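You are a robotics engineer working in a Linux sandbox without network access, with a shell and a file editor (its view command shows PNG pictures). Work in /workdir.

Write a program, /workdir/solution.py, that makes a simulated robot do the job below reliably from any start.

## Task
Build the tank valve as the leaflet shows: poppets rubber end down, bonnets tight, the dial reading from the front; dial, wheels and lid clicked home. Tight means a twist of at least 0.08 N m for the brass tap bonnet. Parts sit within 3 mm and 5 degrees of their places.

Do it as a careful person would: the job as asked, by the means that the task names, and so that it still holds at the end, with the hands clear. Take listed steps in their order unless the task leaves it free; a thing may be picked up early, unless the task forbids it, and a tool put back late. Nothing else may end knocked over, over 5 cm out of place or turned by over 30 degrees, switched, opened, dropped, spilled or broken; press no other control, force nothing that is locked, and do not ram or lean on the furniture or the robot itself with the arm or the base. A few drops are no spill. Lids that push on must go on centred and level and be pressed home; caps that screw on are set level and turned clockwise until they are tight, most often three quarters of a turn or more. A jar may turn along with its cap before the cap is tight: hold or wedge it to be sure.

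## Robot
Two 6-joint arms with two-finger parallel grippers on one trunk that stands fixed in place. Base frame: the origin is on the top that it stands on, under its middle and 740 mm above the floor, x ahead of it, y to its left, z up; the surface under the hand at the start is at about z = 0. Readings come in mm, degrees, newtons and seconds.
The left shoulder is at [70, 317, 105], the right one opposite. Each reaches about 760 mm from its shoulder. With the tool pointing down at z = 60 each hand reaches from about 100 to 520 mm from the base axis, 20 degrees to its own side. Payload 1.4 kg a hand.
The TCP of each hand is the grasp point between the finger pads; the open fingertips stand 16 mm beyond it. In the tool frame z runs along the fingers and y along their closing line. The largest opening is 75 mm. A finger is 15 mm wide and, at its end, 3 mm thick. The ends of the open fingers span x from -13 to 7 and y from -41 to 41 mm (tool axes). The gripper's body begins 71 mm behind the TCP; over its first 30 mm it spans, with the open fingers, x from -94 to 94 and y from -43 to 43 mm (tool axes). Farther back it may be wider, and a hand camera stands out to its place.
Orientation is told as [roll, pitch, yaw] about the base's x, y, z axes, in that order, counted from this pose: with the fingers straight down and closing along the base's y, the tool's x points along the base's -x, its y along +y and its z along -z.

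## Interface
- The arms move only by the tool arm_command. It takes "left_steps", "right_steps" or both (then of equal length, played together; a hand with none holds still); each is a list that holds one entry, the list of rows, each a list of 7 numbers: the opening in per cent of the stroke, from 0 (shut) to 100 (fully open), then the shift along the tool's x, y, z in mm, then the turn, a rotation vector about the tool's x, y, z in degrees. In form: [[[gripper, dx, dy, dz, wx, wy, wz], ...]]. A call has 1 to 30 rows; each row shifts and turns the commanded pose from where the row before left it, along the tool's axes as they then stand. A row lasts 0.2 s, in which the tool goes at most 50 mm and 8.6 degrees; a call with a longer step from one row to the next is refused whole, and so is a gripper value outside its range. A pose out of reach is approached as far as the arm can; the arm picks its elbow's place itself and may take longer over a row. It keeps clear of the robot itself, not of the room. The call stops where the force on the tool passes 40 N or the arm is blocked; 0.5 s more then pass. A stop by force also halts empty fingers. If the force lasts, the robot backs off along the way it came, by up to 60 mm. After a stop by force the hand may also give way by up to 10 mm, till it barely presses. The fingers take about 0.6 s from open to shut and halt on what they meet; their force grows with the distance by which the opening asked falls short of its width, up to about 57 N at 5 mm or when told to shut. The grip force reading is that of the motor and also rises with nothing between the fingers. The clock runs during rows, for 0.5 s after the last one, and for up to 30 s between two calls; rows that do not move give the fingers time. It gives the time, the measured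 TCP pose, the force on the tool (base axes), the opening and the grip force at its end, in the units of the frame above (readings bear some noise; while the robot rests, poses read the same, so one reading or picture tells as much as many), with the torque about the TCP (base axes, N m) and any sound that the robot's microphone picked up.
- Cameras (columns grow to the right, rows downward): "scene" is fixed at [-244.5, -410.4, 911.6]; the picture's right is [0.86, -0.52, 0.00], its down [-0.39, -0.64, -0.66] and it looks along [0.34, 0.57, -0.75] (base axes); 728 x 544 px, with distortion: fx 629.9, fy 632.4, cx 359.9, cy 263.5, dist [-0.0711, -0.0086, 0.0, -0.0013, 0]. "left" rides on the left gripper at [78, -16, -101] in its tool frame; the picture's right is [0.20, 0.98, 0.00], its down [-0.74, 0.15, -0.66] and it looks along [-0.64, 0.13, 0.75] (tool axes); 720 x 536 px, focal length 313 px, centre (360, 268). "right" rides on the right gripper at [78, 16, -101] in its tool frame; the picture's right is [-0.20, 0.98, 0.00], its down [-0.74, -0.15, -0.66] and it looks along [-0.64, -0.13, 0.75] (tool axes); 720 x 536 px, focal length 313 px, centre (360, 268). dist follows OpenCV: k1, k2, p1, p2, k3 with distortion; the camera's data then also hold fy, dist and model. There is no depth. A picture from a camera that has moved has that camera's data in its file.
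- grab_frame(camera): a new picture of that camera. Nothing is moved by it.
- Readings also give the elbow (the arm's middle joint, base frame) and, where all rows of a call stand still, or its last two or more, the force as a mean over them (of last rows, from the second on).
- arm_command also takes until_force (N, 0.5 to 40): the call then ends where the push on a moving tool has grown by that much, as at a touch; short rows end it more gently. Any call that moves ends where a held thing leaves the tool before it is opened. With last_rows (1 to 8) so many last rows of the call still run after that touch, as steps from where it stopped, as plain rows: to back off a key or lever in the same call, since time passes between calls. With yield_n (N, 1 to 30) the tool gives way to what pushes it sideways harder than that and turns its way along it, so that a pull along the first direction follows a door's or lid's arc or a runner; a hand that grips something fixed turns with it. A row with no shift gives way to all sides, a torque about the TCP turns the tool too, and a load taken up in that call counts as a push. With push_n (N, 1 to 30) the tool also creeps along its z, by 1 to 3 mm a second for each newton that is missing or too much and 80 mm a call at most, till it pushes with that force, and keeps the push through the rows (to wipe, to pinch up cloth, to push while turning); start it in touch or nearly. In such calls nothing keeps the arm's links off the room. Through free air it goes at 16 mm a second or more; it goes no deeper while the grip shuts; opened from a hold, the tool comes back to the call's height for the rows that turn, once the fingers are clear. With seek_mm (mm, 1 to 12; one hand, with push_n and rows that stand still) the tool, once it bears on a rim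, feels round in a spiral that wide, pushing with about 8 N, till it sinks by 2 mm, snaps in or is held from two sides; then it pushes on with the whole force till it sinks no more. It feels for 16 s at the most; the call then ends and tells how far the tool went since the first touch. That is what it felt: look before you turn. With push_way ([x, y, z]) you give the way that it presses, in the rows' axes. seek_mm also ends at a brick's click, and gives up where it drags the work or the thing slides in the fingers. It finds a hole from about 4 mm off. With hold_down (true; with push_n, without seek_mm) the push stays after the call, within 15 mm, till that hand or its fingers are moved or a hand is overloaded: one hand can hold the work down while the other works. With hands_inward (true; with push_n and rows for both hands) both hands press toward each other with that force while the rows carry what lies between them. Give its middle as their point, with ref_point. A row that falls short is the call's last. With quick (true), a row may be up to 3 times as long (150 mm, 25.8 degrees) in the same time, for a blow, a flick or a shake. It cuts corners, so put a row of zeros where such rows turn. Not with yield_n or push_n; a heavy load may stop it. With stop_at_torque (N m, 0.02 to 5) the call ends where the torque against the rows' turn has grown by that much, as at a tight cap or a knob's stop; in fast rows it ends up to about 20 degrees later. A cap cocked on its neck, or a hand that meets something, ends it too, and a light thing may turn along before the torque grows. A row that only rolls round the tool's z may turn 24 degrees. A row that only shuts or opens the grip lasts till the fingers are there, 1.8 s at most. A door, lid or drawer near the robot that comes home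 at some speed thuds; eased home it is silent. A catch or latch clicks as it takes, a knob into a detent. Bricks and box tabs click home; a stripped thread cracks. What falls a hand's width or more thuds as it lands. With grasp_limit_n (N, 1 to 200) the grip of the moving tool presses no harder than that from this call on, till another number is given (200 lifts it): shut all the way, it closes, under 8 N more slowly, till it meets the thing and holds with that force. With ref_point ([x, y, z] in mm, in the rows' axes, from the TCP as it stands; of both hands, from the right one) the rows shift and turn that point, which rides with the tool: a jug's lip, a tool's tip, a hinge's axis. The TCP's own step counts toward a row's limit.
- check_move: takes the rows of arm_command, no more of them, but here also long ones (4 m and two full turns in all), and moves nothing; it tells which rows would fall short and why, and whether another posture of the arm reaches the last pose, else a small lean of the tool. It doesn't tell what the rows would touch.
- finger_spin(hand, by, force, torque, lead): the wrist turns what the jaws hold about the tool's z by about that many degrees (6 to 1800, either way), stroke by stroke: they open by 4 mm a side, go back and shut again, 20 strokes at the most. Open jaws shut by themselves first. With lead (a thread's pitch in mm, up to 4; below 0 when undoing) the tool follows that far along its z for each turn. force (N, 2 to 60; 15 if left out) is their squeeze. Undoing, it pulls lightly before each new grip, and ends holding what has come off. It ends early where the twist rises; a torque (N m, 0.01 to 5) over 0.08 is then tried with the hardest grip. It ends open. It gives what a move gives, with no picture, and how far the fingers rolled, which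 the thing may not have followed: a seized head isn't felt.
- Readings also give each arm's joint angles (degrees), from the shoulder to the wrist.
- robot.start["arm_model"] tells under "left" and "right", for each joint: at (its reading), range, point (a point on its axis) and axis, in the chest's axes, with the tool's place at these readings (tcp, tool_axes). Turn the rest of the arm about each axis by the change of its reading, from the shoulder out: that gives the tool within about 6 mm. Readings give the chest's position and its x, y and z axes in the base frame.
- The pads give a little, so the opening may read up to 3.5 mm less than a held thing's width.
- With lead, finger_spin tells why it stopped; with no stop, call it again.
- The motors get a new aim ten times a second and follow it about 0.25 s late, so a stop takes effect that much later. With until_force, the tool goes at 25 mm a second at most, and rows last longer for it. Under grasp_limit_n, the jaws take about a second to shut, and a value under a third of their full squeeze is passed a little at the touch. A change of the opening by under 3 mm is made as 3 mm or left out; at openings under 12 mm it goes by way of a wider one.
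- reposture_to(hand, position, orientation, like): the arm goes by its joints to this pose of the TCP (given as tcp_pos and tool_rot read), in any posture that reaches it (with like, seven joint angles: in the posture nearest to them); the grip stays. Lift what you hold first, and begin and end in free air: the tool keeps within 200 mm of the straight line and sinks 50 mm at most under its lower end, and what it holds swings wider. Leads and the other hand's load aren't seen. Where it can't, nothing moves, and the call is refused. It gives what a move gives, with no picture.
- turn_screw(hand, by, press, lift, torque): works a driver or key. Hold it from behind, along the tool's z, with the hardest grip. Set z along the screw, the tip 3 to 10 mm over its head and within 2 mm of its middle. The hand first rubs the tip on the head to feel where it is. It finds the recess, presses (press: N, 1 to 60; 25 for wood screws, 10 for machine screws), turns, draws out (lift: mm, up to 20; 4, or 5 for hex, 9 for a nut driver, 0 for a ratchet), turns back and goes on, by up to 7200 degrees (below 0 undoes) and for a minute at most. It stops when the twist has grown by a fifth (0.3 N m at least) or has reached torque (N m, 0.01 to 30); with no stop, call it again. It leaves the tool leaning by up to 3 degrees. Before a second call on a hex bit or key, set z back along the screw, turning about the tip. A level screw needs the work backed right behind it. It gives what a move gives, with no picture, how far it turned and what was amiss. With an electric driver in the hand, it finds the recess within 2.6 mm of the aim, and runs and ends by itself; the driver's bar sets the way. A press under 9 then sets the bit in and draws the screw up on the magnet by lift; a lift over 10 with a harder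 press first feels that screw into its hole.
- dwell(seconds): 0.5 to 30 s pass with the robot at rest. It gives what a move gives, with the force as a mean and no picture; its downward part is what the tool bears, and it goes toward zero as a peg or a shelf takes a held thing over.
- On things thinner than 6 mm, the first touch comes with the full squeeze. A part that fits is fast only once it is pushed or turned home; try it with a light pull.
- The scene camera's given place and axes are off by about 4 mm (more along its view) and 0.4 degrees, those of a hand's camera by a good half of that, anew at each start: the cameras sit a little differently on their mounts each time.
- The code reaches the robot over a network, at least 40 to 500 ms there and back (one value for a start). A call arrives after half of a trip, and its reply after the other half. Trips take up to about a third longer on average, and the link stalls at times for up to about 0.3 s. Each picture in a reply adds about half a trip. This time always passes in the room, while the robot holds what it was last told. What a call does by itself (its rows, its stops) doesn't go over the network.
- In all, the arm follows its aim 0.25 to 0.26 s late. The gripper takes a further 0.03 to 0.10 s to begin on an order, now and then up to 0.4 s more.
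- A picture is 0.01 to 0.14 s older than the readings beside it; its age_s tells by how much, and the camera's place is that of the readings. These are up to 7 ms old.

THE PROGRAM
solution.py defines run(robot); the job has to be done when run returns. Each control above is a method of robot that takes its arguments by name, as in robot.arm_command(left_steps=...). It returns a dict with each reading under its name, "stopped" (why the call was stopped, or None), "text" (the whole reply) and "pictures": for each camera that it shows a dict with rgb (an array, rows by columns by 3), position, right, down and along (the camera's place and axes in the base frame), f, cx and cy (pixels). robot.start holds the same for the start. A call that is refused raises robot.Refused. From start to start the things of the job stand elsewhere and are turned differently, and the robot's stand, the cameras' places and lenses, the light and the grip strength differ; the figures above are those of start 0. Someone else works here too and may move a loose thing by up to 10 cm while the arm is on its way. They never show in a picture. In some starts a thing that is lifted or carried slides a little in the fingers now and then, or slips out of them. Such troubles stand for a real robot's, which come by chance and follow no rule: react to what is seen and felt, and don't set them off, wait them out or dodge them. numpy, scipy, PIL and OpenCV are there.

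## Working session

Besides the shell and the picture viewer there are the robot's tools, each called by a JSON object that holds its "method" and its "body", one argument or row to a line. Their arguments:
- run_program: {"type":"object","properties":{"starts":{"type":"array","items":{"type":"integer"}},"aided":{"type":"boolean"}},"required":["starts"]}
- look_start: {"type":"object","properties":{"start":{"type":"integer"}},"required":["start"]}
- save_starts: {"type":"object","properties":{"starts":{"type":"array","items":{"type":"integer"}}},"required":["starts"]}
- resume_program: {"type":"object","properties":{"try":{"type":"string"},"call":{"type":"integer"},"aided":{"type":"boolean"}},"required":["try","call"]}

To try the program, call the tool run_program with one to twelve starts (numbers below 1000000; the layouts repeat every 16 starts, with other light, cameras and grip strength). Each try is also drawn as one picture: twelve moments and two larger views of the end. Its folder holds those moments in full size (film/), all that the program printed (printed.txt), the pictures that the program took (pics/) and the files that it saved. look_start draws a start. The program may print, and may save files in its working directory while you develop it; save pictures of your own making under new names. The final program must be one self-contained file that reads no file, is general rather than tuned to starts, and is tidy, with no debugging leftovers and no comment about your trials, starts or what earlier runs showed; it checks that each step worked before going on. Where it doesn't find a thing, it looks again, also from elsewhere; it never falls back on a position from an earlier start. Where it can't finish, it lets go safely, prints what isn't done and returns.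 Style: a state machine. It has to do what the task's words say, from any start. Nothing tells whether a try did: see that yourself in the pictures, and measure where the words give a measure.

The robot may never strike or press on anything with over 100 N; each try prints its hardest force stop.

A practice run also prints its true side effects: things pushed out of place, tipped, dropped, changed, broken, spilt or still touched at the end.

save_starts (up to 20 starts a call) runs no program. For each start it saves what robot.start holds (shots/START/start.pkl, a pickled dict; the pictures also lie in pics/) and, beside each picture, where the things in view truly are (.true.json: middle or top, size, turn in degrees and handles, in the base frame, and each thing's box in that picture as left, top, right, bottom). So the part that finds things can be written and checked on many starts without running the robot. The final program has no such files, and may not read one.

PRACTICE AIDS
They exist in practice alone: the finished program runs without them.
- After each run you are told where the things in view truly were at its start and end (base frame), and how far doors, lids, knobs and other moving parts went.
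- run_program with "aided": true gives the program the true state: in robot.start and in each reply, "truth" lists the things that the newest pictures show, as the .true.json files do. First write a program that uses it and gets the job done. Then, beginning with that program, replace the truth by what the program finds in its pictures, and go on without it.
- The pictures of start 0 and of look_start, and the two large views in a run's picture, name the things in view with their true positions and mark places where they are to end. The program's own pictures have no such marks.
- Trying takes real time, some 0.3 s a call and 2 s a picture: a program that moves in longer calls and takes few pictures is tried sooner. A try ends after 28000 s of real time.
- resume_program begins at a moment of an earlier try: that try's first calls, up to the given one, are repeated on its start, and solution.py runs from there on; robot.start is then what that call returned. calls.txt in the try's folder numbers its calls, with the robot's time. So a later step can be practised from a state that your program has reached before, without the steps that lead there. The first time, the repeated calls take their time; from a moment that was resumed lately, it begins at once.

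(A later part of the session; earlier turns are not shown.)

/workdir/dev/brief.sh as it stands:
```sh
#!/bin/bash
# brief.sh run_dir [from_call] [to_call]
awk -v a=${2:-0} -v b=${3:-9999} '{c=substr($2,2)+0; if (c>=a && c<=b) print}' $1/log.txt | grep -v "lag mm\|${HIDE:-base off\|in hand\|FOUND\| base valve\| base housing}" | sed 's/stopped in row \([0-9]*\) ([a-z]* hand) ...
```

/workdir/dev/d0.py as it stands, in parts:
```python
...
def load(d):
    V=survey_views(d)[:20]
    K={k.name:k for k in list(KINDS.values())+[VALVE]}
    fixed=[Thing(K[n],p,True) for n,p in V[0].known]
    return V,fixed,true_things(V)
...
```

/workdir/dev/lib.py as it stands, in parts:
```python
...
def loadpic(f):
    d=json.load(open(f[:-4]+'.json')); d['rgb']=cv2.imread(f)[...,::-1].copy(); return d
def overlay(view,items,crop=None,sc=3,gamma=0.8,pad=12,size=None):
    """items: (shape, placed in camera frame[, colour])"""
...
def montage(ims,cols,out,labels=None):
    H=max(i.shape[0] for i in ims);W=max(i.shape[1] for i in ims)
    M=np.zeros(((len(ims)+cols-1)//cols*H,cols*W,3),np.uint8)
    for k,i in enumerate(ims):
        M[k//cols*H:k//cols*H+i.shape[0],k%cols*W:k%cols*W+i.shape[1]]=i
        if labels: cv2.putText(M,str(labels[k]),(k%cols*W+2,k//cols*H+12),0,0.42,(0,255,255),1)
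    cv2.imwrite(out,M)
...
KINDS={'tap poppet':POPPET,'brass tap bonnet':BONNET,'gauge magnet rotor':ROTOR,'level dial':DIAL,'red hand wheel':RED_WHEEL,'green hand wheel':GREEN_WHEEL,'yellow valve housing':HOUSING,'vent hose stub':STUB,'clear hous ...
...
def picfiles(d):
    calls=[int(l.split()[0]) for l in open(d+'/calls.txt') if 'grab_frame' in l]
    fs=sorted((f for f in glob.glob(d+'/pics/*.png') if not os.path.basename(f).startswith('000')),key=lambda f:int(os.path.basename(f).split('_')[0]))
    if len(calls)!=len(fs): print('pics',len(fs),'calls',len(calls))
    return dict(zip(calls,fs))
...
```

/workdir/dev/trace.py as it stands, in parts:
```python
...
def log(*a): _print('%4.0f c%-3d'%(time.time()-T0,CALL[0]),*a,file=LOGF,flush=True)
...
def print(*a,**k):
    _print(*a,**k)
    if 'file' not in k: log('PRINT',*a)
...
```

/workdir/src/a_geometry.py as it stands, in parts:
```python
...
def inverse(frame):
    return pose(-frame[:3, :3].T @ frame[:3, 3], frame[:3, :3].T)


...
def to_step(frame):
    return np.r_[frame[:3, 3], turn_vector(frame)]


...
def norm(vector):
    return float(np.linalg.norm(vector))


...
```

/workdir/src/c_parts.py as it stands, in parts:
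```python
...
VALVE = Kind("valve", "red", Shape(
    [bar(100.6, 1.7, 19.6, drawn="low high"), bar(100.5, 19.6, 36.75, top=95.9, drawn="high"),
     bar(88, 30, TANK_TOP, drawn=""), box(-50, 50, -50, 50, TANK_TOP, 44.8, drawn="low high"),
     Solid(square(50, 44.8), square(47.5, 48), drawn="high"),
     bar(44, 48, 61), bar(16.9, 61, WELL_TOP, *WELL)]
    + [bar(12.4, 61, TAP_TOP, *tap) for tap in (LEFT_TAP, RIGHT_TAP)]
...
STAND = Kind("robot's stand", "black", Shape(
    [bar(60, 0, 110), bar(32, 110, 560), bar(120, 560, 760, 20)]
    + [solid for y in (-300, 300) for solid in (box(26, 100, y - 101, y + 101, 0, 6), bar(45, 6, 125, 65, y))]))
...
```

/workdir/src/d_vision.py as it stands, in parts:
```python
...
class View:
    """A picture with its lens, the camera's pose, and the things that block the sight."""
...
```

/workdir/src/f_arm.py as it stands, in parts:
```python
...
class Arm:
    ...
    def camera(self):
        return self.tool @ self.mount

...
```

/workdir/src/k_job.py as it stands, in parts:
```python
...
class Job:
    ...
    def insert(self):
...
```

```bash
cd /workdir && grep "PRINT\|MOVE" runs/019_start134/log.txt | cut -c1-200 | tail -12;  grep "PRINT\|MOVE" runs/019_start131/log.txt | cut -c1-200 | tail -12
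```

```text
 602 c202 MOVE dial right cost 4.5 from [402.3  37.2   7.5] tilt 15/15 w 36 bite 4 final
 626 c221 MOVE red wheel right cost 3.6 from [509.1 -79.5   8. ] tilt 15/15 w 33 bite 4 final
 656 c248 MOVE green wheel right cost 3.7 from [204.9  81.8   8. ] tilt 8/8 w 33 bite 4 final
 681 c270 MOVE housing right cost 7.8 from [ 104.9 -618.1   37.6] tilt 15/15 w 3 bite 8 final
 705 c292 MOVE left hose stub right cost 7.2 from [ 300.  -650.7   18.9] tilt 15/15 w 31.5 bite 5 final
 725 c310 PRINT Setback: no arm can bring the right hose stub to its place
 729 c313 MOVE right hose stub right cost 32.4 from [ 241.6 -301.9   18.9] tilt 0/0 w 26 bite 5 RELAY [ 270. -510.    0.] tilt 0>0
 748 c328 MOVE right hose stub right cost 5.6 from [ 271.  -510.1   18.9] tilt 15/15 w 31.5 bite 5 final
 768 c345 MOVE lid left cost 16.6 from [556.1 136.2  13.4] tilt 38/38 w 37 bite 5 final
 827 c417 PRINT Setback: the lid does not go in
 835 c424 MOVE lid right cost 4.1 from [242.9  91.7  13.4] tilt 8/7 w 37 bite 5 final
 854 c445 PRINT The valve is built.
 404 c115 MOVE right bonnet left cost 49.3 from [172.5 275.7  10.9] tilt 38/52 w 25 bite 4 final
 510 c167 MOVE rotor right cost 4.7 from [415.1   1.9  10. ] tilt 0/0 w 20 bite 4 final
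 525 c187 MOVE dial left cost 6.1 from [321.8 237.1   7.5] tilt 15/15 w 36 bite 4 final
 555 c215 MOVE red wheel right cost 2.9 from [130.2 -83.7   8. ] tilt 8/8 w 33 bite 4 final
 581 c240 MOVE green wheel right cost 4.0 from [ 51.2 102.1   8. ] tilt 8/8 w 33 bite 4 final
 616 c274 PRINT Setback: the green wheel has slid in the fingers
 627 c282 MOVE green wheel right cost 2.7 from [ 179.9 -180.     8. ] tilt 8/8 w 33 bite 4 final
 652 c305 MOVE housing right cost 2.8 from [ 423.7 -323.3   37.6] tilt 15/15 w 3 bite 8 final
 672 c328 MOVE left hose stub right cost 7.2 from [ 404.2 -459.2   18.9] tilt 15/15 w 31.5 bite 5 final
 691 c347 MOVE right hose stub right cost 6.3 from [ 124.2 -493.9   18.9] tilt 15/15 w 31.5 bite 5 final
 709 c364 MOVE lid left cost 5.9 from [446.4 120.3  13.4] tilt 23/22 w 37 bite 5 final
 738 c392 PRINT The valve is built.
```

```bash
cd /workdir && HIDE=' base valve\|base off' W=260 dev/brief.sh runs/019_start140 286 293;  HIDE=' base valve\|base off' W=260 dev/brief.sh runs/019_start140 383 393; echo; HIDE=' base valve\|in hand\|base off\| base housing' W=200 dev/brief.sh runs/019_start134 345 385
```

```text
c286 check housing q0.88 701 at [ 316.6 -100. 77. ] tilt 0.3 yaw -0.3
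c286 off [ 0.8 0.6 -0.6 0.2 -0.2 -0.1] likeness fast False
c286 SURVEY
c286 PLAN
c286 MOVE left hose stub right cost 12.3 from [ 316.3 -473.1 18.9] tilt 15/15 w 26 bite 5 final
c286 APPROACH
c287 arm r 25 t863 tcp [316.3, -475.5, 78.6] F [-1.8, 0.9, 0.2] w 47.5
c288 confirm hose stub True at [ 316.8 -473.3 18.6] tilt 0 yaw -68 doubt 1.1 scores [0.9, 0.9, 0.9, 0.45]
c288 GRASP
c289 arm r 2 t865 tcp [316.5, -475.1, 57.3] F [-0.2, -0.4, 0.5] w 47.5
c290 arm r 6 u12 t867 tcp [315.9, -475.9, 31.7] F [0.7, -0.4, 0.5] w 47.5
c291 arm r 3 {'grasp_limit_n': 30.0} t869 tcp [316.0, -476.4, 30.9] F [0.5, 0.4, 1.0] w 37.8
c291 PRINT Setback: the fingers did not close on the hose stub
c291 RECOVER
c292 arm r 3 t870 tcp [316.4, -476.3, 30.8] F [-0.9, -0.2, 0.5] w 46.8
c293 arm r 4 t872 tcp [316.3, -476.6, 60.1] F [-0.7, 0.2, -0.1] w 46.8
c293 SURVEY
c293 PLAN
c293 MOVE left hose stub right cost 18.3 from [ 316.8 -473.3 18.6] tilt 15/15 w 26 bite 5 final
c293 APPROACH
c383 arm r 3 t1050 tcp [313.2, -175.5, 120.8] F [0.0, 0.8, 0.7] w 40.3
c384 arm r 7 t1052 tcp [314.2, -175.4, 170.3] F [-0.5, -0.6, -1.2] w 40.3
c384 CHECK
c385 base housing q0.89 406 at [317. -99.5 77.6] tilt 0.2 yaw -0.1
c385 check hose stub q0.91 333 at [ 315.7 -177.6 96.5] tilt 1.0 yaw -90.5
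c385 off [-0.1 -0.4 0.6 0.3 0.7 -0.2] likeness fast False
c385 SURVEY
c385 PLAN
c385 MOVE lid left cost 6.4 from [568.3 54.7 13.4] tilt 23/23 w 37 bite 5 final
c385 APPROACH
c386 arm r 10 t1056 tcp [284.7, -300.5, 432.5] F [0.1, -0.1, 1.3] w 40.3
c387 arm l 16 t1060 tcp [567.6, 46.1, 96.5] F [-2.5, 0.8, 9.6] w 59.0
c388 confirm lid False at [568.3 54.7 13.4] tilt 0 yaw -1 doubt 3.2 scores [0.06, 0.05, 0.03]
c388 view 388 leads [] missing ['lid']
c388 SURVEY
c389 arm l 16 t1062 tcp [550.4, 56.8, 67.3] F [2.9, -0.7, 0.5] w 59.2 stopped in row 2 (left hand): the force on the tool passed its limit at 40 N (the readings are from after the stop); the commanded pose is now the measured one
c389 PRINT Setback: the left arm did not arrive (stopped in row 2 (left hand): the force on the tool passed its limit at 40 N (the readings are from after the stop); the commanded pose is now the measured one)
c389 RECOVER
c389 SURVEY
c390 arm l 17 t1067 tcp [280.0, 302.1, 430.9] F [-1.0, -1.1, 0.4] w 59.2 
c391 arm r 17 t1071 tcp [414.5, -173.3, 233.0] F [-0.6, 0.7, 0.7] w 15.3 
c392 FOUND in 392 lid [569.8 51.5 13.4] tilt 0 yaw -2 doubt 3.2
c392 view 392 leads [] missing []
c392 SURVEY
c392 PLAN
c392 MOVE lid left cost 8.4 from [569.8 51.5 13.4] tilt 30/30 w 37 bite 2 final
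c392 APPROACH
c393 arm r 17 t1077 tcp [284.7, -300.6, 429.6] F [0.0, -1.3, -2.2] w 15.3 

c345 check hose stub q0.92 308 at [ 316.5 -276.4 96.5] tilt 0.3 yaw -90.0
c345 off [ 0. 0.1 -0.1 0.2 0.3 -0.5] likeness fast False
c345 SURVEY
c345 PLAN
c345 MOVE lid left cost 16.6 from [556.1 136.2 13.4] tilt 38/38 w 37 bite 5 final
c345 APPROACH
c346 arm r 10 t984 tcp [283.6, -300.7, 430.7] F [-0.2, -0.6, -2.2] w 40.3
c347 arm l 15 t988 tcp [550.1, 142.2, 76.9] F [0.2, 0.9, 0.1] w 59.2
c348 confirm lid True at [556.1 136.1 12.7] tilt 0 yaw -19 doubt 1.4 scores [0.82, 0.82, 0.79, 0.79]
c348 GRASP
c349 arm l 2 t990 tcp [553.0, 141.5, 53.7] F [0.7, 0.1, 0.1] w 59.2
c350 arm l 5 u12 t992 tcp [551.7, 141.3, 28.1] F [0.8, 0.6, 1.5] w 59.2
c351 arm l 3 {'grasp_limit_n': 57} t994 tcp [551.9, 140.5, 28.1] F [1.9, -0.2, 2.6] w 36.8
c352 arm l 5 t996 tcp [551.8, 140.2, 73.8] F [-2.3, -0.2, -1.0] w 36.8
c353 load lid q0.76 741 at [555.8 136. 58.8] tilt 0.1 yaw -18.4
c353 CARRY
c354 arm l 23 t1002 tcp [306.3, -198.2, 169.4] F [0.1, -2.2, 0.1] w 36.5
c354 INSERT
c355 load lid q0.42 768 at [ 313.4 -196.8 142.1] tilt 1.6 yaw 0.8
c355 over seat [ -3.3 2.9 127.6 1.6 0.1 0.7]
c356 arm l 1 t1004 tcp [309.9, -199.6, 174.5] F [-0.8, 0.8, -2.6] w 36.2
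c357 arm l 3 u10 t1006 tcp [310.8, -200.5, 161.3] F [0.2, -1.1, -0.4] w 36.2
c358 load lid q0.41 754 at [ 317.9 -199.3 134.1] tilt 0.4 yaw 1.4
c358 over seat [ 1.4 0.3 120.8 0.4 -0.2 1. ]
c359 arm l 1 t1008 tcp [310.3, -200.3, 158.2] F [-0.2, -0.4, 2.7] w 36.2
c360 arm l 1 t1009 tcp [310.8, -200.1, 159.0] F [-1.1, 2.8, -1.9] w 36.2
c361 arm l 1 t1010 tcp [308.3, -200.7, 157.7] F [0.6, -0.7, 2.4] w 36.2
c362 arm l 1 t1011 tcp [310.0, -200.4, 159.6] F [-0.9, 0.8, -1.0] w 36.2
c363 arm l 4 u7 t1013 tcp [309.8, -200.2, 158.6] F [-0.8, 1.0, -1.9] w 36.2 STOP4
c364 load lid q0.45 749 at [ 316.9 -199.4 131.4] tilt 0.3 yaw 0.0
c364 over seat [ 1.1 0.8 118.2 -0.5 0.2 0.2]
c365 arm l 1 t1015 tcp [309.4, -200.6, 158.9] F [-0.8, 2.5, -0.8] w 36.2
c366 load lid q0.44 747 at [ 316.4 -199.8 131.7] tilt 0.4 yaw 0.0
c366 over seat [ 1. -2.4 117.4 0.7 0.2 0.2]
c367 arm l 1 t1018 tcp [309.3, -198.6, 159.9] F [1.5, -3.4, 0.5] w 36.2
c368 arm l 1 t1019 tcp [307.7, -197.8, 159.1] F [-0.2, 0.9, -0.3] w 36.2
c369 arm l 1 t1020 tcp [308.1, -197.7, 159.5] F [0.6, -0.2, -1.0] w 36.2
c370 arm l 3 u7 t1021 tcp [308.6, -197.9, 157.7] F [-0.5, 1.8, 1.4] w 36.2
c371 arm l 5 u7 t1023 tcp [309.1, -198.6, 157.2] F [-1.5, 4.1, -0.9] w 36.2 STOP4
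c372 load lid q0.44 741 at [ 317. -197.9 129.9] tilt 0.4 yaw -0.0
c372 over seat [ 0.8 1.6 116.4 0.3 0.1 -0. ]
c373 arm l 1 t1025 tcp [307.6, -197.3, 158.7] F [-0.3, 1.3, -1.6] w 36.2
c374 load lid q0.42 729 at [ 314.9 -196.5 131.4] tilt 1.6 yaw 0.2
c374 over seat [ -2.3 2.9 117.3 1.1 1.1 0.5]
c375 arm l 1 t1027 tcp [309.1, -200.0, 158.8] F [0.9, -2.0, 0.9] w 36.2
c376 arm l 1 t1028 tcp [310.3, -199.8, 159.7] F [-0.8, 0.9, -1.3] w 36.2
c377 arm l 1 t1029 tcp [309.7, -199.6, 158.2] F [1.1, -1.6, 1.1] w 36.2
c378 arm l 2 u7 t1031 tcp [309.9, -200.0, 156.9] F [-0.8, 1.5, 1.3] w 36.2
c379 arm l 4 u7 t1033 tcp [309.4, -200.9, 156.4] F [-1.1, 2.9, -0.4] w 36.2 STOP4
c380 load lid q0.38 723 at [ 316.8 -200.7 129.1] tilt 0.8 yaw -0.0
c380 over seat [ 2.2 -3.9 114.8 -0.1 -1.1 -0.4]
c381 arm l 2 t1035 tcp [308.8, -200.1, 159.2] F [-1.0, 2.3, -1.4] w 36.2
c382 load lid q0.42 724 at [ 316.6 -199.8 132. ] tilt 0.4 yaw -0.1
c382 over seat [ 0.9 -2.2 118.3 0.4 0.2 0.1]
c383 arm l 1 t1037 tcp [308.4, -197.3, 158.3] F [1.3, -2.2, 1.0] w 36.2
c384 arm l 1 t1038 tcp [307.6, -197.0, 157.7] F [0.4, 0.4, -1.4] w 36.2
c385 arm l 2 u7 t1040 tcp [308.5, -197.3, 156.8] F [1.1, -0.9, 3.1] w 36.2
```

```bash
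cd /workdir && cat dev/lib.py | head -60; python3 - <<'E'
import sys; sys.path.insert(0,'dev')
from lib import *
ims=[];labs=[]
for d,cs in (('runs/019_start140',(388,394)),('runs/019_start134',(353,355)),('runs/019_start135',(408,414))):
    P=picfiles(d)
    for c in cs:
        if c in P: ims.append(cv2.resize(loadpic(P[c])['rgb'][::-1,::-1],(500,372))); labs.append(d[-3:]+' %d'%c)
montage(ims,3,'v/a.png',labs)
E
```

```text
"""loads src/*.py into this namespace + dev helpers"""
import glob,json,pickle,os,sys,time
for _f in sorted(glob.glob('/workdir/src/*.py')):
    exec(compile(open(_f).read(),_f,'exec'))
np.set_printoptions(precision=2, suppress=True, linewidth=220)
def loadpic(f):
    d=json.load(open(f[:-4]+'.json')); d['rgb']=cv2.imread(f)[...,::-1].copy(); return d
def overlay(view,items,crop=None,sc=3,gamma=0.8,pad=12,size=None):
    """items: (shape, placed in camera frame[, colour])"""
    outs=[view.outline(it[0],it[1],gap=4/sc)[1] for it in items]
    if crop is None:
        a=np.vstack(outs)
        if len(a)==0: a=np.array([[360,200.]])
        crop=np.r_[np.maximum(a.min(0)-pad,0),np.minimum(a.max(0)+pad,view.rgb.shape[1::-1])].astype(int)
    crop=np.array(crop)
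    if size: sc=size/max(crop[2]-crop[0],crop[3]-crop[1])
    im=cv2.resize(view.rgb[crop[1]:crop[3],crop[0]:crop[2],::-1],None,fx=sc,fy=sc,interpolation=cv2.INTER_CUBIC if sc>=1 else cv2.INTER_AREA)
    im=(255*(im/255.)**gamma).astype(np.uint8)
    for it,px in zip(items,outs):
        for u in (px-crop[:2]+.5)*sc-.5:
            x,y=int(round(u[0])),int(round(u[1]))
            if 0<=x<im.shape[1] and 0<=y<im.shape[0]: im[y,x]=it[2] if len(it)>2 else (255,255,0)
    return im
def montage(ims,cols,out,labels=None):
    H=max(i.shape[0] for i in ims);W=max(i.shape[1] for i in ims)
    M=np.zeros(((len(ims)+cols-1)//cols*H,cols*W,3),np.uint8)
    for k,i in enumerate(ims):
        M[k//cols*H:k//cols*H+i.shape[0],k%cols*W:k%cols*W+i.shape[1]]=i
        if labels: cv2.putText(M,str(labels[k]),(k%cols*W+2,k//cols*H+12),0,0.42,(0,255,255),1)
    cv2.imwrite(out,M)
def truth(st):
    T={}
    for f in glob.glob(f'/workdir/shots/{st}/pics/*.true.json'):
        for t in json.load(open(f))['things']: T[t['name'],tuple(t['centre'])]=t
    return list(T.values())
def mkview(d):
    v=View(dict(rgb=d['rgb'],f=313,cx=360,cy=268,right=[1,0,0],down=[0,1,0],along=[0,0,1],position=[0,0,0]))
    v.camera=d['camera']; v.joints=d['joints']; v.hand=[(gripper_shape(round(d['width'])),inverse(d['mount']),1.5)]; v.tag=d['tag']; v.h=d['h']
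    return v
def cropat(v,p,rmm,size=260,g=0.7):
    c=v.project(np.array([p],float))[0]; r=rmm*313/norm(v.camera[:3,3]-p)
    M=np.array([[-2*r/size,0,c[0]+r],[0,-2*r/size,c[1]+r]])
    im=cv2.warpAffine(v.rgb[...,::-1],M,(size,size),flags=cv2.INTER_CUBIC|cv2.WARP_INVERSE_MAP)
    return (255*(im/255.)**g).astype(np.uint8)
class FakeRobot:
    def __init__(s,st): s.start=pickle.load(open(f'/workdir/shots/{st}/start.pkl','rb'))
def recal(path,st,log=False):
    """redo the calibration of a data.pkl; returns data with new cameras"""
    D=pickle.load(open(path,'rb')); r=FakeRobot(st%16); arms=[Arm(r,'left'),Arm(r,'right')]; valve=Thing(VALVE,D['valve']); cal=Calibration(arms,valve)
    for a in arms: a.sightings=list(D['cal'][a.name][1]); a.tcp_seen=D['cal'][a.name][2]
    t=time.time(); cal.errors=least_squares(cal.misses,cal.errors,loss='soft_l1',f_scale=2,x_scale=cal.SPREAD,ftol=1e-3).x; m=cal.misses(cal.errors)
    if log: print('cal %.2fs'%(time.time()-t),'cost',(m**2).sum().round(),len(m)-len(cal.errors),cal.errors.round(2))
    for d in D['views']:
        a=arms[d['h']=='right']; d['camera']=a.frames(d['joints'])[-1][0]@a.mount; d['mount']=a.mount
    D['valve']=valve.pose; D['arms']=arms
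    return D
KINDS={'tap poppet':POPPET,'brass tap bonnet':BONNET,'gauge magnet rotor':ROTOR,'level dial':DIAL,'red hand wheel':RED_WHEEL,'green hand wheel':GREEN_WHEEL,'yellow valve housing':HOUSING,'vent hose stub':STUB,'clear housing lid':LID,'small drilled block':BLOCK,'tank valve leaflet':LEAFLET}
def thing_of(t):
    k=KINDS[t['name']]; base=flat(*t['centre'][:2],t['foot_top_z'][0],t['yaw']+{DIAL:90,HOUSING:90,LEAFLET:90}.get(k,0))
    if t['tilt']>45: base=base@k.rests[1]
```

View /workdir/v/a.png

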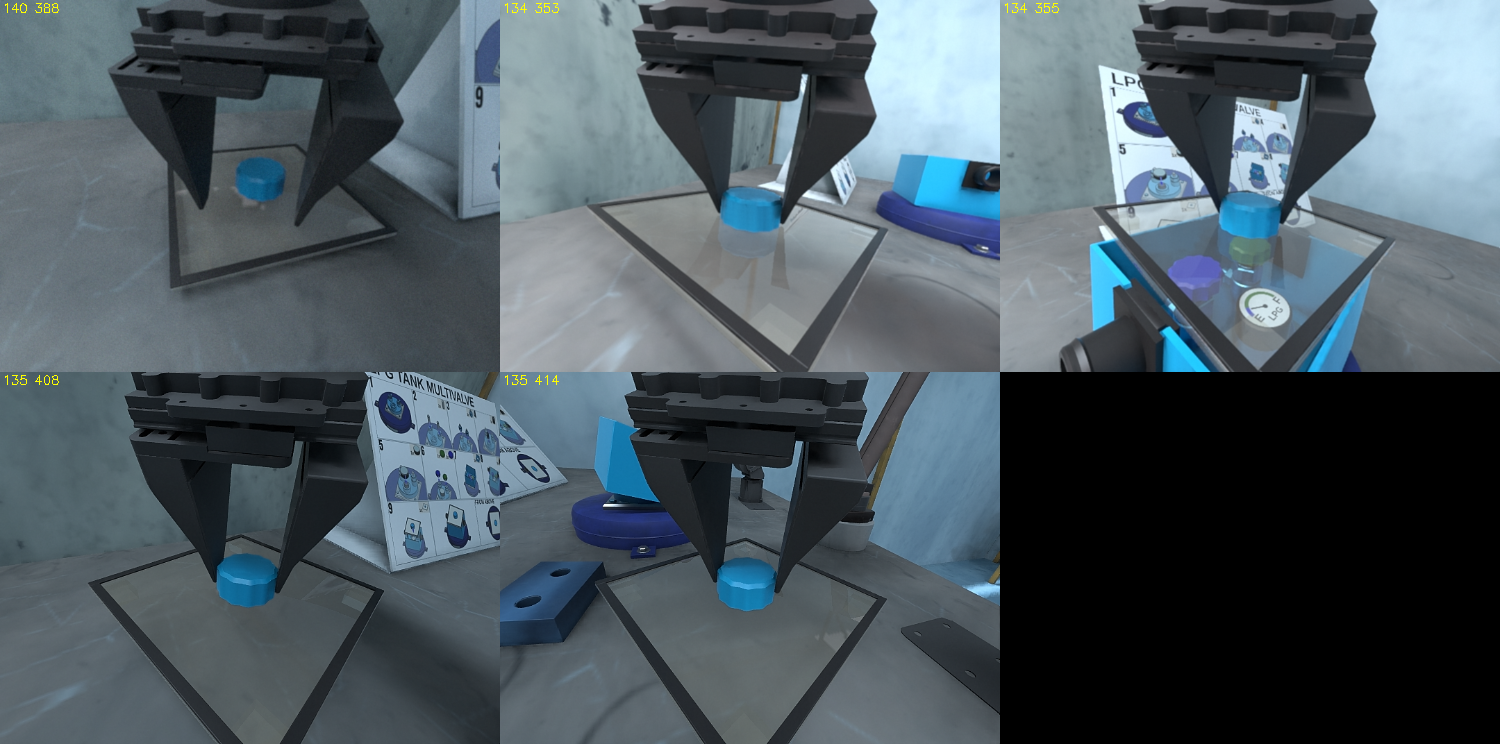

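```bash
cd /workdir && python3 - <<'E'
import sys; sys.path.insert(0,'dev')
from lib import *
ims=[];labs=[]
K={k.name:k for k in list(KINDS.values())+[VALVE,STAND]}
for d,cs in (('runs/019_start140',(388,)),('runs/019_start134',(355,))):
    P=picfiles(d); F=pickle.load(open(d+'/fits.pkl','rb'))['fits']
    for c in cs:
        v=View(loadpic(P[c])); fs=[x for x in F if x['call']==c]; print(to_step(inverse(fs[0]['camera'])@v.camera), v.camera[:3,3], json.load(open(P[c][:-4]+'.json')).get('age_s'))
        items=[(K[x['kind']].shape,inverse(x['camera'])@x['pose']) for x in fs if x['kind']]
        for x in fs[:1]:
            items+=[(K[n].shape,inverse(x['camera'])@p,(0,255,255)) for n,p,s in x.get('things',[]) if n=='leaflet']
        ims.append(overlay(v,items,(0,0,720,536),sc=1.05)[::-1,::-1]); labs.append(d[-3:]+' %d'%c)
montage(ims,2,'v/a.png',labs)
E
grep -A3 "c387 " runs/019_start140/log.txt | cut -c1-200; ls runs/019_start140/film
```

```text
[-8.8  -7.19 -0.89 -3.84 -1.   -2.37] [456.2  92.3 138.3] 0.043
[-15.93   4.55  -0.21  -1.95   2.27  -3.66] [ 224.7 -103.1  198.8] 0.017
 746 c387       arm l 16  t1060 tcp [567.6, 46.1, 96.5] F [-2.5, 0.8, 9.6] w 59.0
 746 c387            lag mm [ 6.3 -1.1 11. ]
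 747 c388    confirm lid False at [568.3  54.7  13.4] tilt 0 yaw -1 doubt 3.2 scores [0.06, 0.05, 0.03]
 747 c388    view 388 leads [] missing ['lid']
 747 c388 SURVEY
00_0s.png
01_23s.png
02_66s.png
03_110s.png
04_167s.png
05_217s.png
06_326s.png
07_436s.png
08_648s.png
09_803s.png
10_1041s.png
11_1138s.png
```

View /workdir/v/a.png

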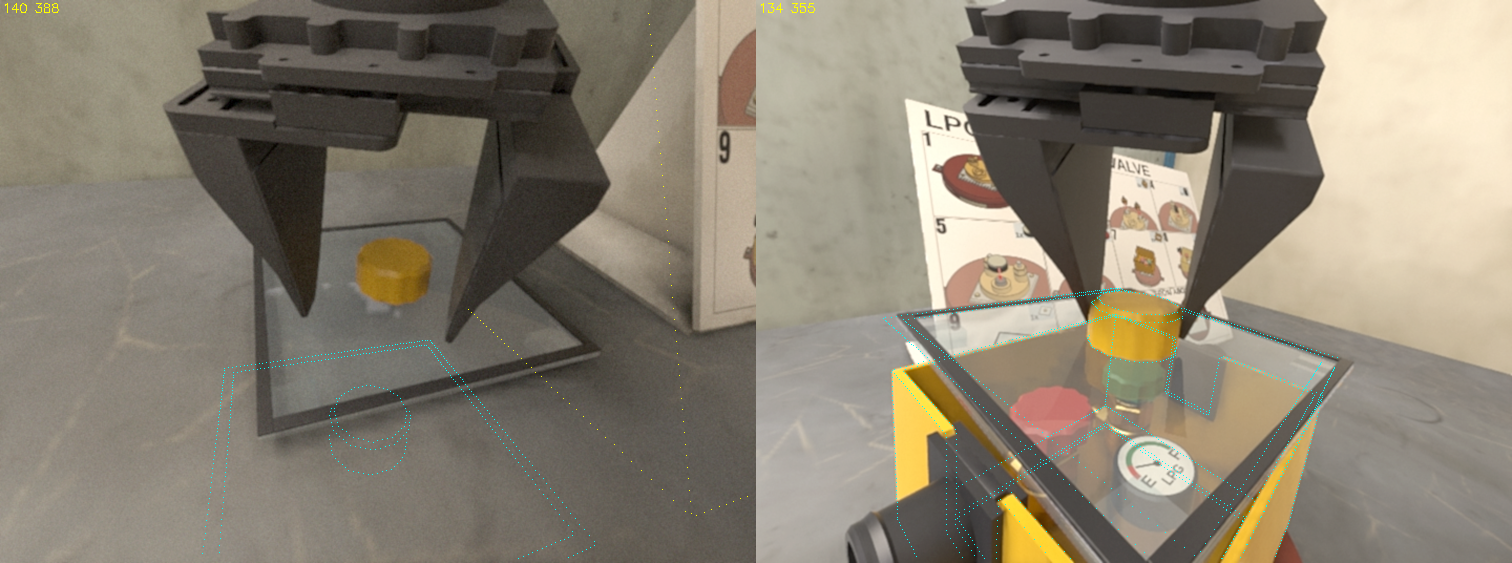

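```bash
cd /workdir && cat > solution.py <<'E'
import numpy as np
def show(r):
    print({k:r[k] for k in ('clock','left_tcp_pos','left_tool_rot','left_contact_force','left_wrist_torque','left_joint angles') if k in r})
def run(robot):
    show(robot.start); print(robot.start['text'])
    r=robot.grab_frame(camera='left'); show(r); p=r['pictures']['left']; print(p['position'],p['along'],p.get('age_s')); print(r['text'])
    for k in range(4):
        r=robot.dwell(seconds=0.5); show(r)
    r=robot.grab_frame(camera='left'); p=r['pictures']['left']; print(p['position'],p['along'])
    r=robot.grab_frame(camera='scene')
E
sed -n 385,390p runs/019_start140/calls.txt
```

```text
385 1052.2 s grab_frame
386 1055.5 s arm_command
387 1059.7 s arm_command
388 1060.0 s grab_frame
389 1062.5 s arm_command
390 1067.1 s arm_command
```

{"method": "resume_program", "body": {
  "try": "019_start140",
  "call": 387
}}

```text
start 140: the program ran to its end; ended at 1067 s after 7 calls; force stops 0; side effects: none; picture: runs/020_start140/film.png
truly, at the start (base frame, mm): gauge magnet rotor middle [529.0, 166.0, 10.0], turned 70.0 degrees; yellow valve housing middle [295.0, -315.0, 38.0], turned 166.0 degrees; vent hose stub middle [317.0, -473.0, 19.0], turned -67.0 degrees; vent hose stub middle [148.0, -333.0, 19.0], turned -160.0 degrees; brass tap bonnet middle [159.0, 81.0, 11.0], turned -100.0 degrees; red hand wheel middle [174.0, -34.0, 8.0], turned -28.0 degrees; brass tap bonnet middle [374.0, 174.0, 11.0], turned -1.0 degrees; green hand wheel middle [220.0, 345.0, 8.0], turned -178.0 degrees; level dial middle [232.0, 184.0, 8.0], turned -139.0 degrees; clear housing lid middle [566.0, 54.0, 14.0], turned 89.0 degrees; tank valve leaflet middle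 [578.0, -294.0, 133.0], turned -94.0 degrees; small drilled block middle [250.0, 75.0, 11.0], turned -116.0 degrees
truly, at the end (base frame, mm): yellow valve housing middle [315.0, -100.0, 78.0], turned -90.0 degrees; vent hose stub middle [316.0, -22.0, 97.0], turned 91.0 degrees; vent hose stub middle [316.0, -177.0, 97.0], turned -90.0 degrees; red hand wheel middle [329.0, -73.0, 101.0], turned -29.0 degrees; brass tap bonnet middle [329.0, -127.0, 88.0], turned -180.0 degrees; green hand wheel middle [329.0, -127.0, 101.0], turned 60.0 degrees; level dial middle [293.0, -100.0, 82.0], turned -90.0 degrees; clear housing lid middle [566.0, 54.0, 14.0], turned 89.0 degrees; small drilled block middle [250.0, 75.0, 11.0], turned -116.0 degrees; tank valve leaflet middle [578.0, -294.0, 133.0], turned -94.0 degrees
{'clock': 1059.7, 'left_tcp_pos': [567.7, 46.2, 96.3], 'left_tool_rot': [-1.3, -30.7, -29.8], 'left_contact_force': [-2.2, 1.3, 8.3], 'left_wrist_torque': [0.24, 0.03, 0.04], 'left_joint angles': [25.9, 58.2, 0.0, 26.8, 64.5, 86.7, -3.4]}
clock: 1059.7
left_tcp_pos: [567.7, 46.2, 96.3]
left_tool_rot: [-1.3, -30.7, -29.8]
left_contact_force: [-2.2, 1.3, 8.3]
left_wrist_torque: [0.24, 0.03, 0.04]
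left_grip_width: 59.0
left_grasp_force: 0.1
left_joint angles: [25.9, 58.2, 0.0, 26.8, 64.5, 86.7, -3.4]
left_elbow: [280.0, 192.9, 243.8]
right_tcp_pos: [284.7, -300.5, 432.5]
right_tool_rot: [0.3, -61.8, -0.6]
right_contact_force: [-0.3, 0.3, -0.5]
right_wrist_torque: [0.0, 0.05, 0.03]
right_grip_width: 40.3
right_grasp_force: 0.1
right_joint angles: [0.0, -19.5, 0.0, 57.1, 80.6, 90.2, 0.3]
right_elbow: [-8.0, -300.2, 353.9]
left joints allow a turn about the tool's z of: [110.0, -120.0]
chest position: [-0.0, -0.0, 104.9]
chest axes: [[1.0, 0.0, 0.0002], [0.0, 1.0, 0.0], [-0.0002, 0.0, 1.0]]
{}
[456.1  92.3 138.5] [ 0.8665 -0.3634 -0.3422] 0.033
taken
{'clock': 1061.5, 'left_tcp_pos': [561.8, 48.3, 85.3], 'left_tool_rot': [-1.6, -28.4, -29.8], 'left_contact_force': [-2.5, 1.7, -0.4], 'left_wrist_torque': [0.01, -0.03, 0.04], 'left_joint angles': [25.9, 58.9, 0.0, 27.2, 65.6, 86.6, -3.4]}
{'clock': 1062.8, 'left_tcp_pos': [561.0, 48.6, 83.5], 'left_tool_rot': [-1.6, -28.1, -29.7], 'left_contact_force': [-6.4, 3.9, -2.8], 'left_wrist_torque': [0.03, 0.0, -0.03], 'left_joint angles': [25.9, 58.9, 0.0, 27.6, 65.6, 86.6, -3.4]}
{'clock': 1064.2, 'left_tcp_pos': [561.0, 48.6, 83.4], 'left_tool_rot': [-1.6, -28.1, -29.7], 'left_contact_force': [-7.8, 3.6, -3.2], 'left_wrist_torque': [0.01, -0.06, 0.03], 'left_joint angles': [25.9, 58.9, 0.0, 27.6, 65.6, 86.6, -3.4]}
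{'clock': 1065.5, 'left_tcp_pos': [561.0, 48.5, 83.3], 'left_tool_rot': [-1.6, -28.0, -29.8], 'left_contact_force': [-7.2, 3.4, -3.3], 'left_wrist_torque': [0.0, -0.02, 0.0], 'left_joint angles': [25.9, 58.9, 0.0, 27.6, 65.6, 86.6, -3.4]}
[452.9  93.5 136.1] [ 0.8573 -0.3613 -0.3668]
```

```bash
cd /workdir && ls runs/020_start140/pics | tail; python3 - <<'E'
import cv2,glob,numpy as np
fs=sorted(glob.glob('/workdir/runs/020_start140/pics/*.png'))[-3:]; print(fs)
cv2.imwrite('/workdir/v/a.png',np.hstack([cv2.resize(cv2.imread(f),(540,402)) for f in fs]))
E
```

```text
436_left.json
436_left.png
441_left.json
441_left.png
442_scene.json
442_scene.png
['/workdir/runs/020_start140/pics/436_left.png', '/workdir/runs/020_start140/pics/441_left.png', '/workdir/runs/020_start140/pics/442_scene.png']
```

View /workdir/v/a.png

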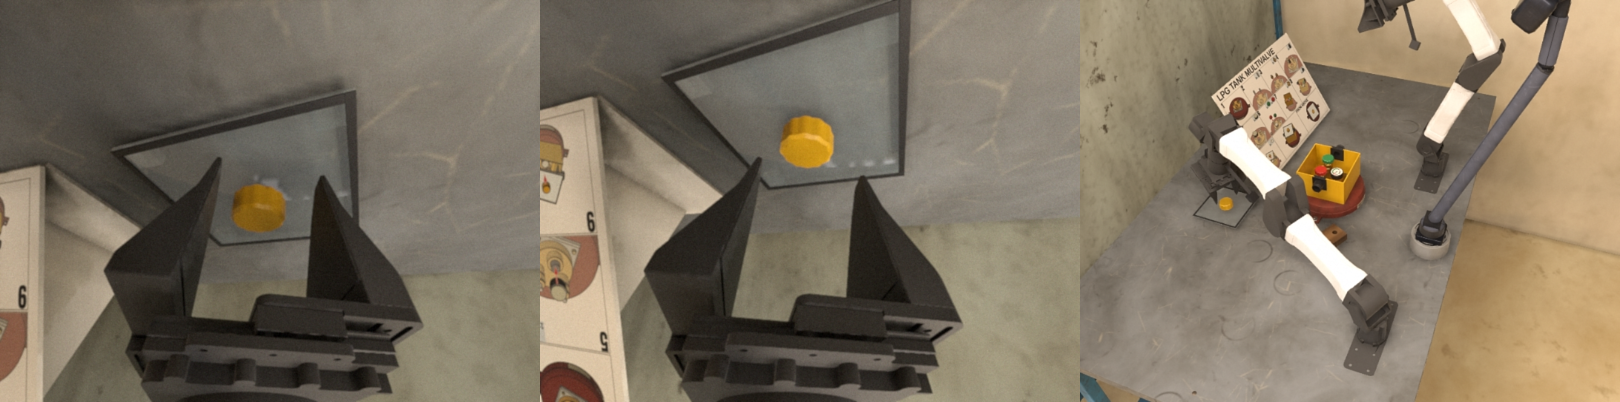

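```bash
cd /workdir && cat > dev/st1.py <<'E'
import re,glob,sys,numpy as np
rows=[]
for f in sorted(sum([glob.glob(f'runs/{r}_*/log.txt') for r in sys.argv[1:]],[])):
    L=open(f).read().split('\n')
    for i,l in enumerate(L):
        m=re.search(r'c(\d+) +arm (\w) (\d+)  t\d+ tcp (\[.*?\]) F (\[.*?\]) w ([\d.]+)(.*)',l)
        if m and int(m[3])>=9 and 'lag mm' in L[i+1]:
            lag=np.array(L[i+1].split('[')[1].strip('] ').split(),float); F=np.array(eval(m[5])); p=np.array(eval(m[4]))
            rows.append((np.linalg.norm(lag),np.linalg.norm(F),f[5:17],m[1],m[2],m[3],p,np.hypot(p[0]-60,p[1]-(300 if m[2]=='l' else -300)),lag,F,m[7][:70]))
print(len(rows),np.percentile([r[0] for r in rows],[50,90,99]),np.percentile([r[1] for r in rows],[50,90,99]))
for r in sorted(rows,key=lambda r:-max(r[0],r[1]))[:34]: print('%.0f %.0f'%r[:2],*r[2:7],'%.0f'%r[7],*r[8:])
E
python3 dev/st1.py 018 019
```

```text
767 [ 1.93907194  3.60998558 22.53052626] [ 1.356466    2.66045045 16.21086348]
104 21 019_start135 427 r 30 [355.8  -7.8 204.3] 416 [43.1 86.4 38.4] [ 4.  20.1  2.3] 
65 1 019_start135 411 l 15 [171.2 161.4  83. ] 178 [-63.9 -11.2   7.7] [ 0.7  0.4 -0.1] 
63 0 019_start135 314 r 21 [223.2 192.8 137. ] 519 [-1.6  3.  63. ] [ 0.   0.4 -0.3]  right hand out of reach, approached as far as the arm can: row 18 (ro
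42 14 019_start135 409 l 21 [354.9 -95.8 173. ] 494 [40.8  5.   7.2] [13.   0.4  3.7] 
37 13 019_start135 443 r 17 [320.6 -65.4 179. ] 351 [ 4.7 32.3 16.7] [-1.1 12.5  2.8]  heard: pop stops so far: 1, the hardest at 54 N
34 17 019_start135 448 r 23 [ 239.5 -388.1   81.2] 200 [ -2.2 -33.7   5.2] [ 2.2  5.  16.2]  stops so far: 2, the hardest at 54 N
32 20 019_start137 186 r 11 [336.   73.8 112.7] 465 [ 12.5  20.7 -20.3] [11.5 15.9  3.6]  right hand out of reach, approached as far as the arm can: row 1 (row
28 16 019_start135 454 r 9 [ 288.7 -371.6   84.3] 240 [-11.7  23.1  10.5] [ 4.4 -2.  15.6]  stops so far: 4, the hardest at 54 N
3 21 019_start136 234 l 17 [352.4 302.6  68.6] 292 [-0.5  2.6  1.7] [-10.2   2.6  18.5]  stops so far: 26, the hardest at 64 N
20 19 019_start135 452 r 16 [ 300.7 -402.    88.3] 261 [ -2.3 -14.5  13.2] [ 3.8  5.4 18. ]  stops so far: 3, the hardest at 54 N
18 15 019_start135 445 r 28 [ 244.8 -358.6   90.5] 194 [11.1  5.4 13.4] [-3.6  1.1 14.4]  heard: pop stops so far: 2, the hardest at 54 N
1 18 019_start136 147 l 26 [ 234.3 -144.3   67.6] 477 [-0.4  0.9 -0.2] [-3.2  7.5 15.9]  stops so far: 2, the hardest at 52 N
2 17 019_start136 186 l 16 [141.3 -26.9  69. ] 337 [-1.2 -1.2  1.7] [-1.5  7.8 15.2]  stops so far: 13, the hardest at 57 N
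11 16 019_start135 455 r 17 [ 294.  -393.7   70.3] 252 [-9.1 -3.7 -4. ] [ 2.9  3.9 15.4]  stops so far: 4, the hardest at 54 N
13 10 019_start140 387 l 16 [567.6  46.1  96.5] 568 [ 6.3 -1.1 11. ] [-2.5  0.8  9.6] 
10 1 019_start137 138 r 10 [317.9  44.9 132.1] 431 [-5.6 -8.2 -1. ] [-0.2 -0.8 -0.1]  stops so far: 2, the hardest at 202 N
8 3 019_start135 429 r 22 [232.  186.8  75.7] 516 [-0.8  0.6 -8. ] [-1.3 -2.8 -1.6]  stops so far: 1, the hardest at 54 N
3 7 019_start136 159 l 23 [ 238.7 -260.2   74.3] 588 [-0.8  0.8  3.2] [-0.6  4.9  5.5]  stops so far: 6, the hardest at 54 N
6 1 019_start140 394 l 20 [564.6  57.   82.7] 560 [-1.1  1.4 -5.9] [-1.1  0.7 -0.7]  stops so far: 1, the hardest at 40 N
6 1 019_start132 21 r 11 [ 301.7 -191.8  198.1] 265 [ 4.2 -3.7  1.8] [-0.2  0.5 -1.3] 
6 1 019_start133 199 r 17 [247.   95.6  82.7] 438 [-1.4 -1.4  5.5] [-0.4 -0.8  0.2] 
2 6 019_start136 237 l 18 [360.4 312.8  69.7] 301 [ 0.2  1.1 -2.1] [-0.1  0.6  5.7]  stops so far: 26, the hardest at 64 N
6 2 019_start139 338 l 14 [463.1 206.2  80.8] 414 [ 2.3 -3.   4.3] [-1.6 -0.2  0. ] 
6 1 019_start135 86 l 17 [288.3 297.1 434.7] 228 [ 3.5 -2.9  3.3] [-0.3  0.2 -0.7] 
5 1 019_start142 241 r 18 [ 101.2 -689.8  127.7] 392 [ 0.5 -0.1  5.4] [-0.7 -0.6  0.1] 
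5 2 019_start140 390 l 17 [280.  302.1 430.9] 220 [-4.8  2.1 -0.5] [-1.  -1.1  0.4]  stops so far: 1, the hardest at 40 N
1 5 019_start136 193 l 16 [154.  -21.9  71.5] 335 [1.3 0.  0.4] [1.2 1.6 4.7]  stops so far: 15, the hardest at 57 N
5 2 019_start130 170 r 10 [ 336.5 -133.5  129.6] 323 [4.4 0.8 1.9] [-0.3  1.   1.1] 
5 0 018_start128 39 l 17 [286.8 301.4 427.2] 227 [ 2.   1.4 -4.2] [-0.1 -0.2  0.1] 
5 3 019_start142 310 l 21 [487.4 125.3  79.6] 462 [1.6 0.6 4.5] [-2.7 -0.3 -0.8] 
5 1 019_start142 249 r 28 [ 245.8 -199.1  197.2] 211 [-2.9  0.5  3.8] [ 1.   0.2 -0.2] 
5 3 019_start135 252 r 18 [442.6  65.1  72.2] 529 [-4.5 -0.8  1.4] [-2.  -1.8  0.5] 
5 2 019_start135 176 r 27 [454.9 -36.3  78.6] 475 [ 0.3 -0.7  4.7] [-1.  -1.4 -0.7] 
5 1 019_start134 222 r 11 [507.7 -83.6  69.8] 497 [1.5 1.3 4.2] [ 0.6  0.6 -0.2] 
```

```bash
cd /workdir && cat > dev/st2.py <<'E'
"""insert statistics: calls per insert by kind"""
import re,glob,sys,collections,numpy as np
S=collections.defaultdict(list)
for f in sorted(sum([glob.glob(f'runs/{r}_*/log.txt') for r in sys.argv[1:]],[])):
    L=open(f).read().split('\n'); title=None; cur=None
    for l in L:
        m=re.match(r' *\d+ c(\d+) +(.*)',l)
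        if not m: continue
        c,t=int(m[1]),m[2]
        if t.startswith('MOVE'): title=re.sub(r'^(left|right|red|green) ','',re.match(r'MOVE (.*?) (left|right) cost',t)[1]); tilt=re.search(r'tilt \d+/(\d+)',t)[1]
        if t=='INSERT': cur=[c,0]
        elif cur and "'until_force': 7" in t and prev7==0: cur[1]+=1
        elif cur and t in('RELEASE','RECOVER'):
            S[title].append((f[14:17],cur[0],c-cur[0],cur[1],tilt,t)); cur=None
        if t.startswith('arm') or t.startswith('load'): prev7=int("'until_force': 7" in t)
for k,v in S.items():
    print(k,len(v),'attempts',np.bincount([x[3] for x in v]).tolist(),[x for x in v if x[3]>1 or x[5]!='RELEASE'])
E
python3 dev/st2.py 018 019
```

```text
poppet 28 attempts [0, 28] []
bonnet 28 attempts [0, 26, 1, 1] [('131', 125, 22, 3, '52', 'RELEASE'), ('136', 130, 8, 1, '52', 'RECOVER'), ('141', 169, 16, 2, '60', 'RELEASE')]
rotor 12 attempts [0, 12] []
dial 12 attempts [0, 12] []
wheel 26 attempts [0, 20, 3, 3] [('130', 258, 17, 2, '23', 'RELEASE'), ('131', 249, 25, 3, '8', 'RECOVER'), ('134', 230, 15, 2, '15', 'RELEASE'), ('135', 260, 21, 3, '23', 'RECOVER'), ('137', 294, 16, 2, '8', 'RELEASE'), ('142', 195, 23, 3, '0', 'RELEASE')]
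housing 12 attempts [0, 12] []
hose stub 24 attempts [0, 24] []
lid 12 attempts [0, 9, 1, 1, 0, 0, 0, 1] [('129', 331, 20, 2, '30', 'RELEASE'), ('134', 354, 63, 7, '38', 'RECOVER'), ('142', 318, 42, 3, '45', 'RELEASE')]
```

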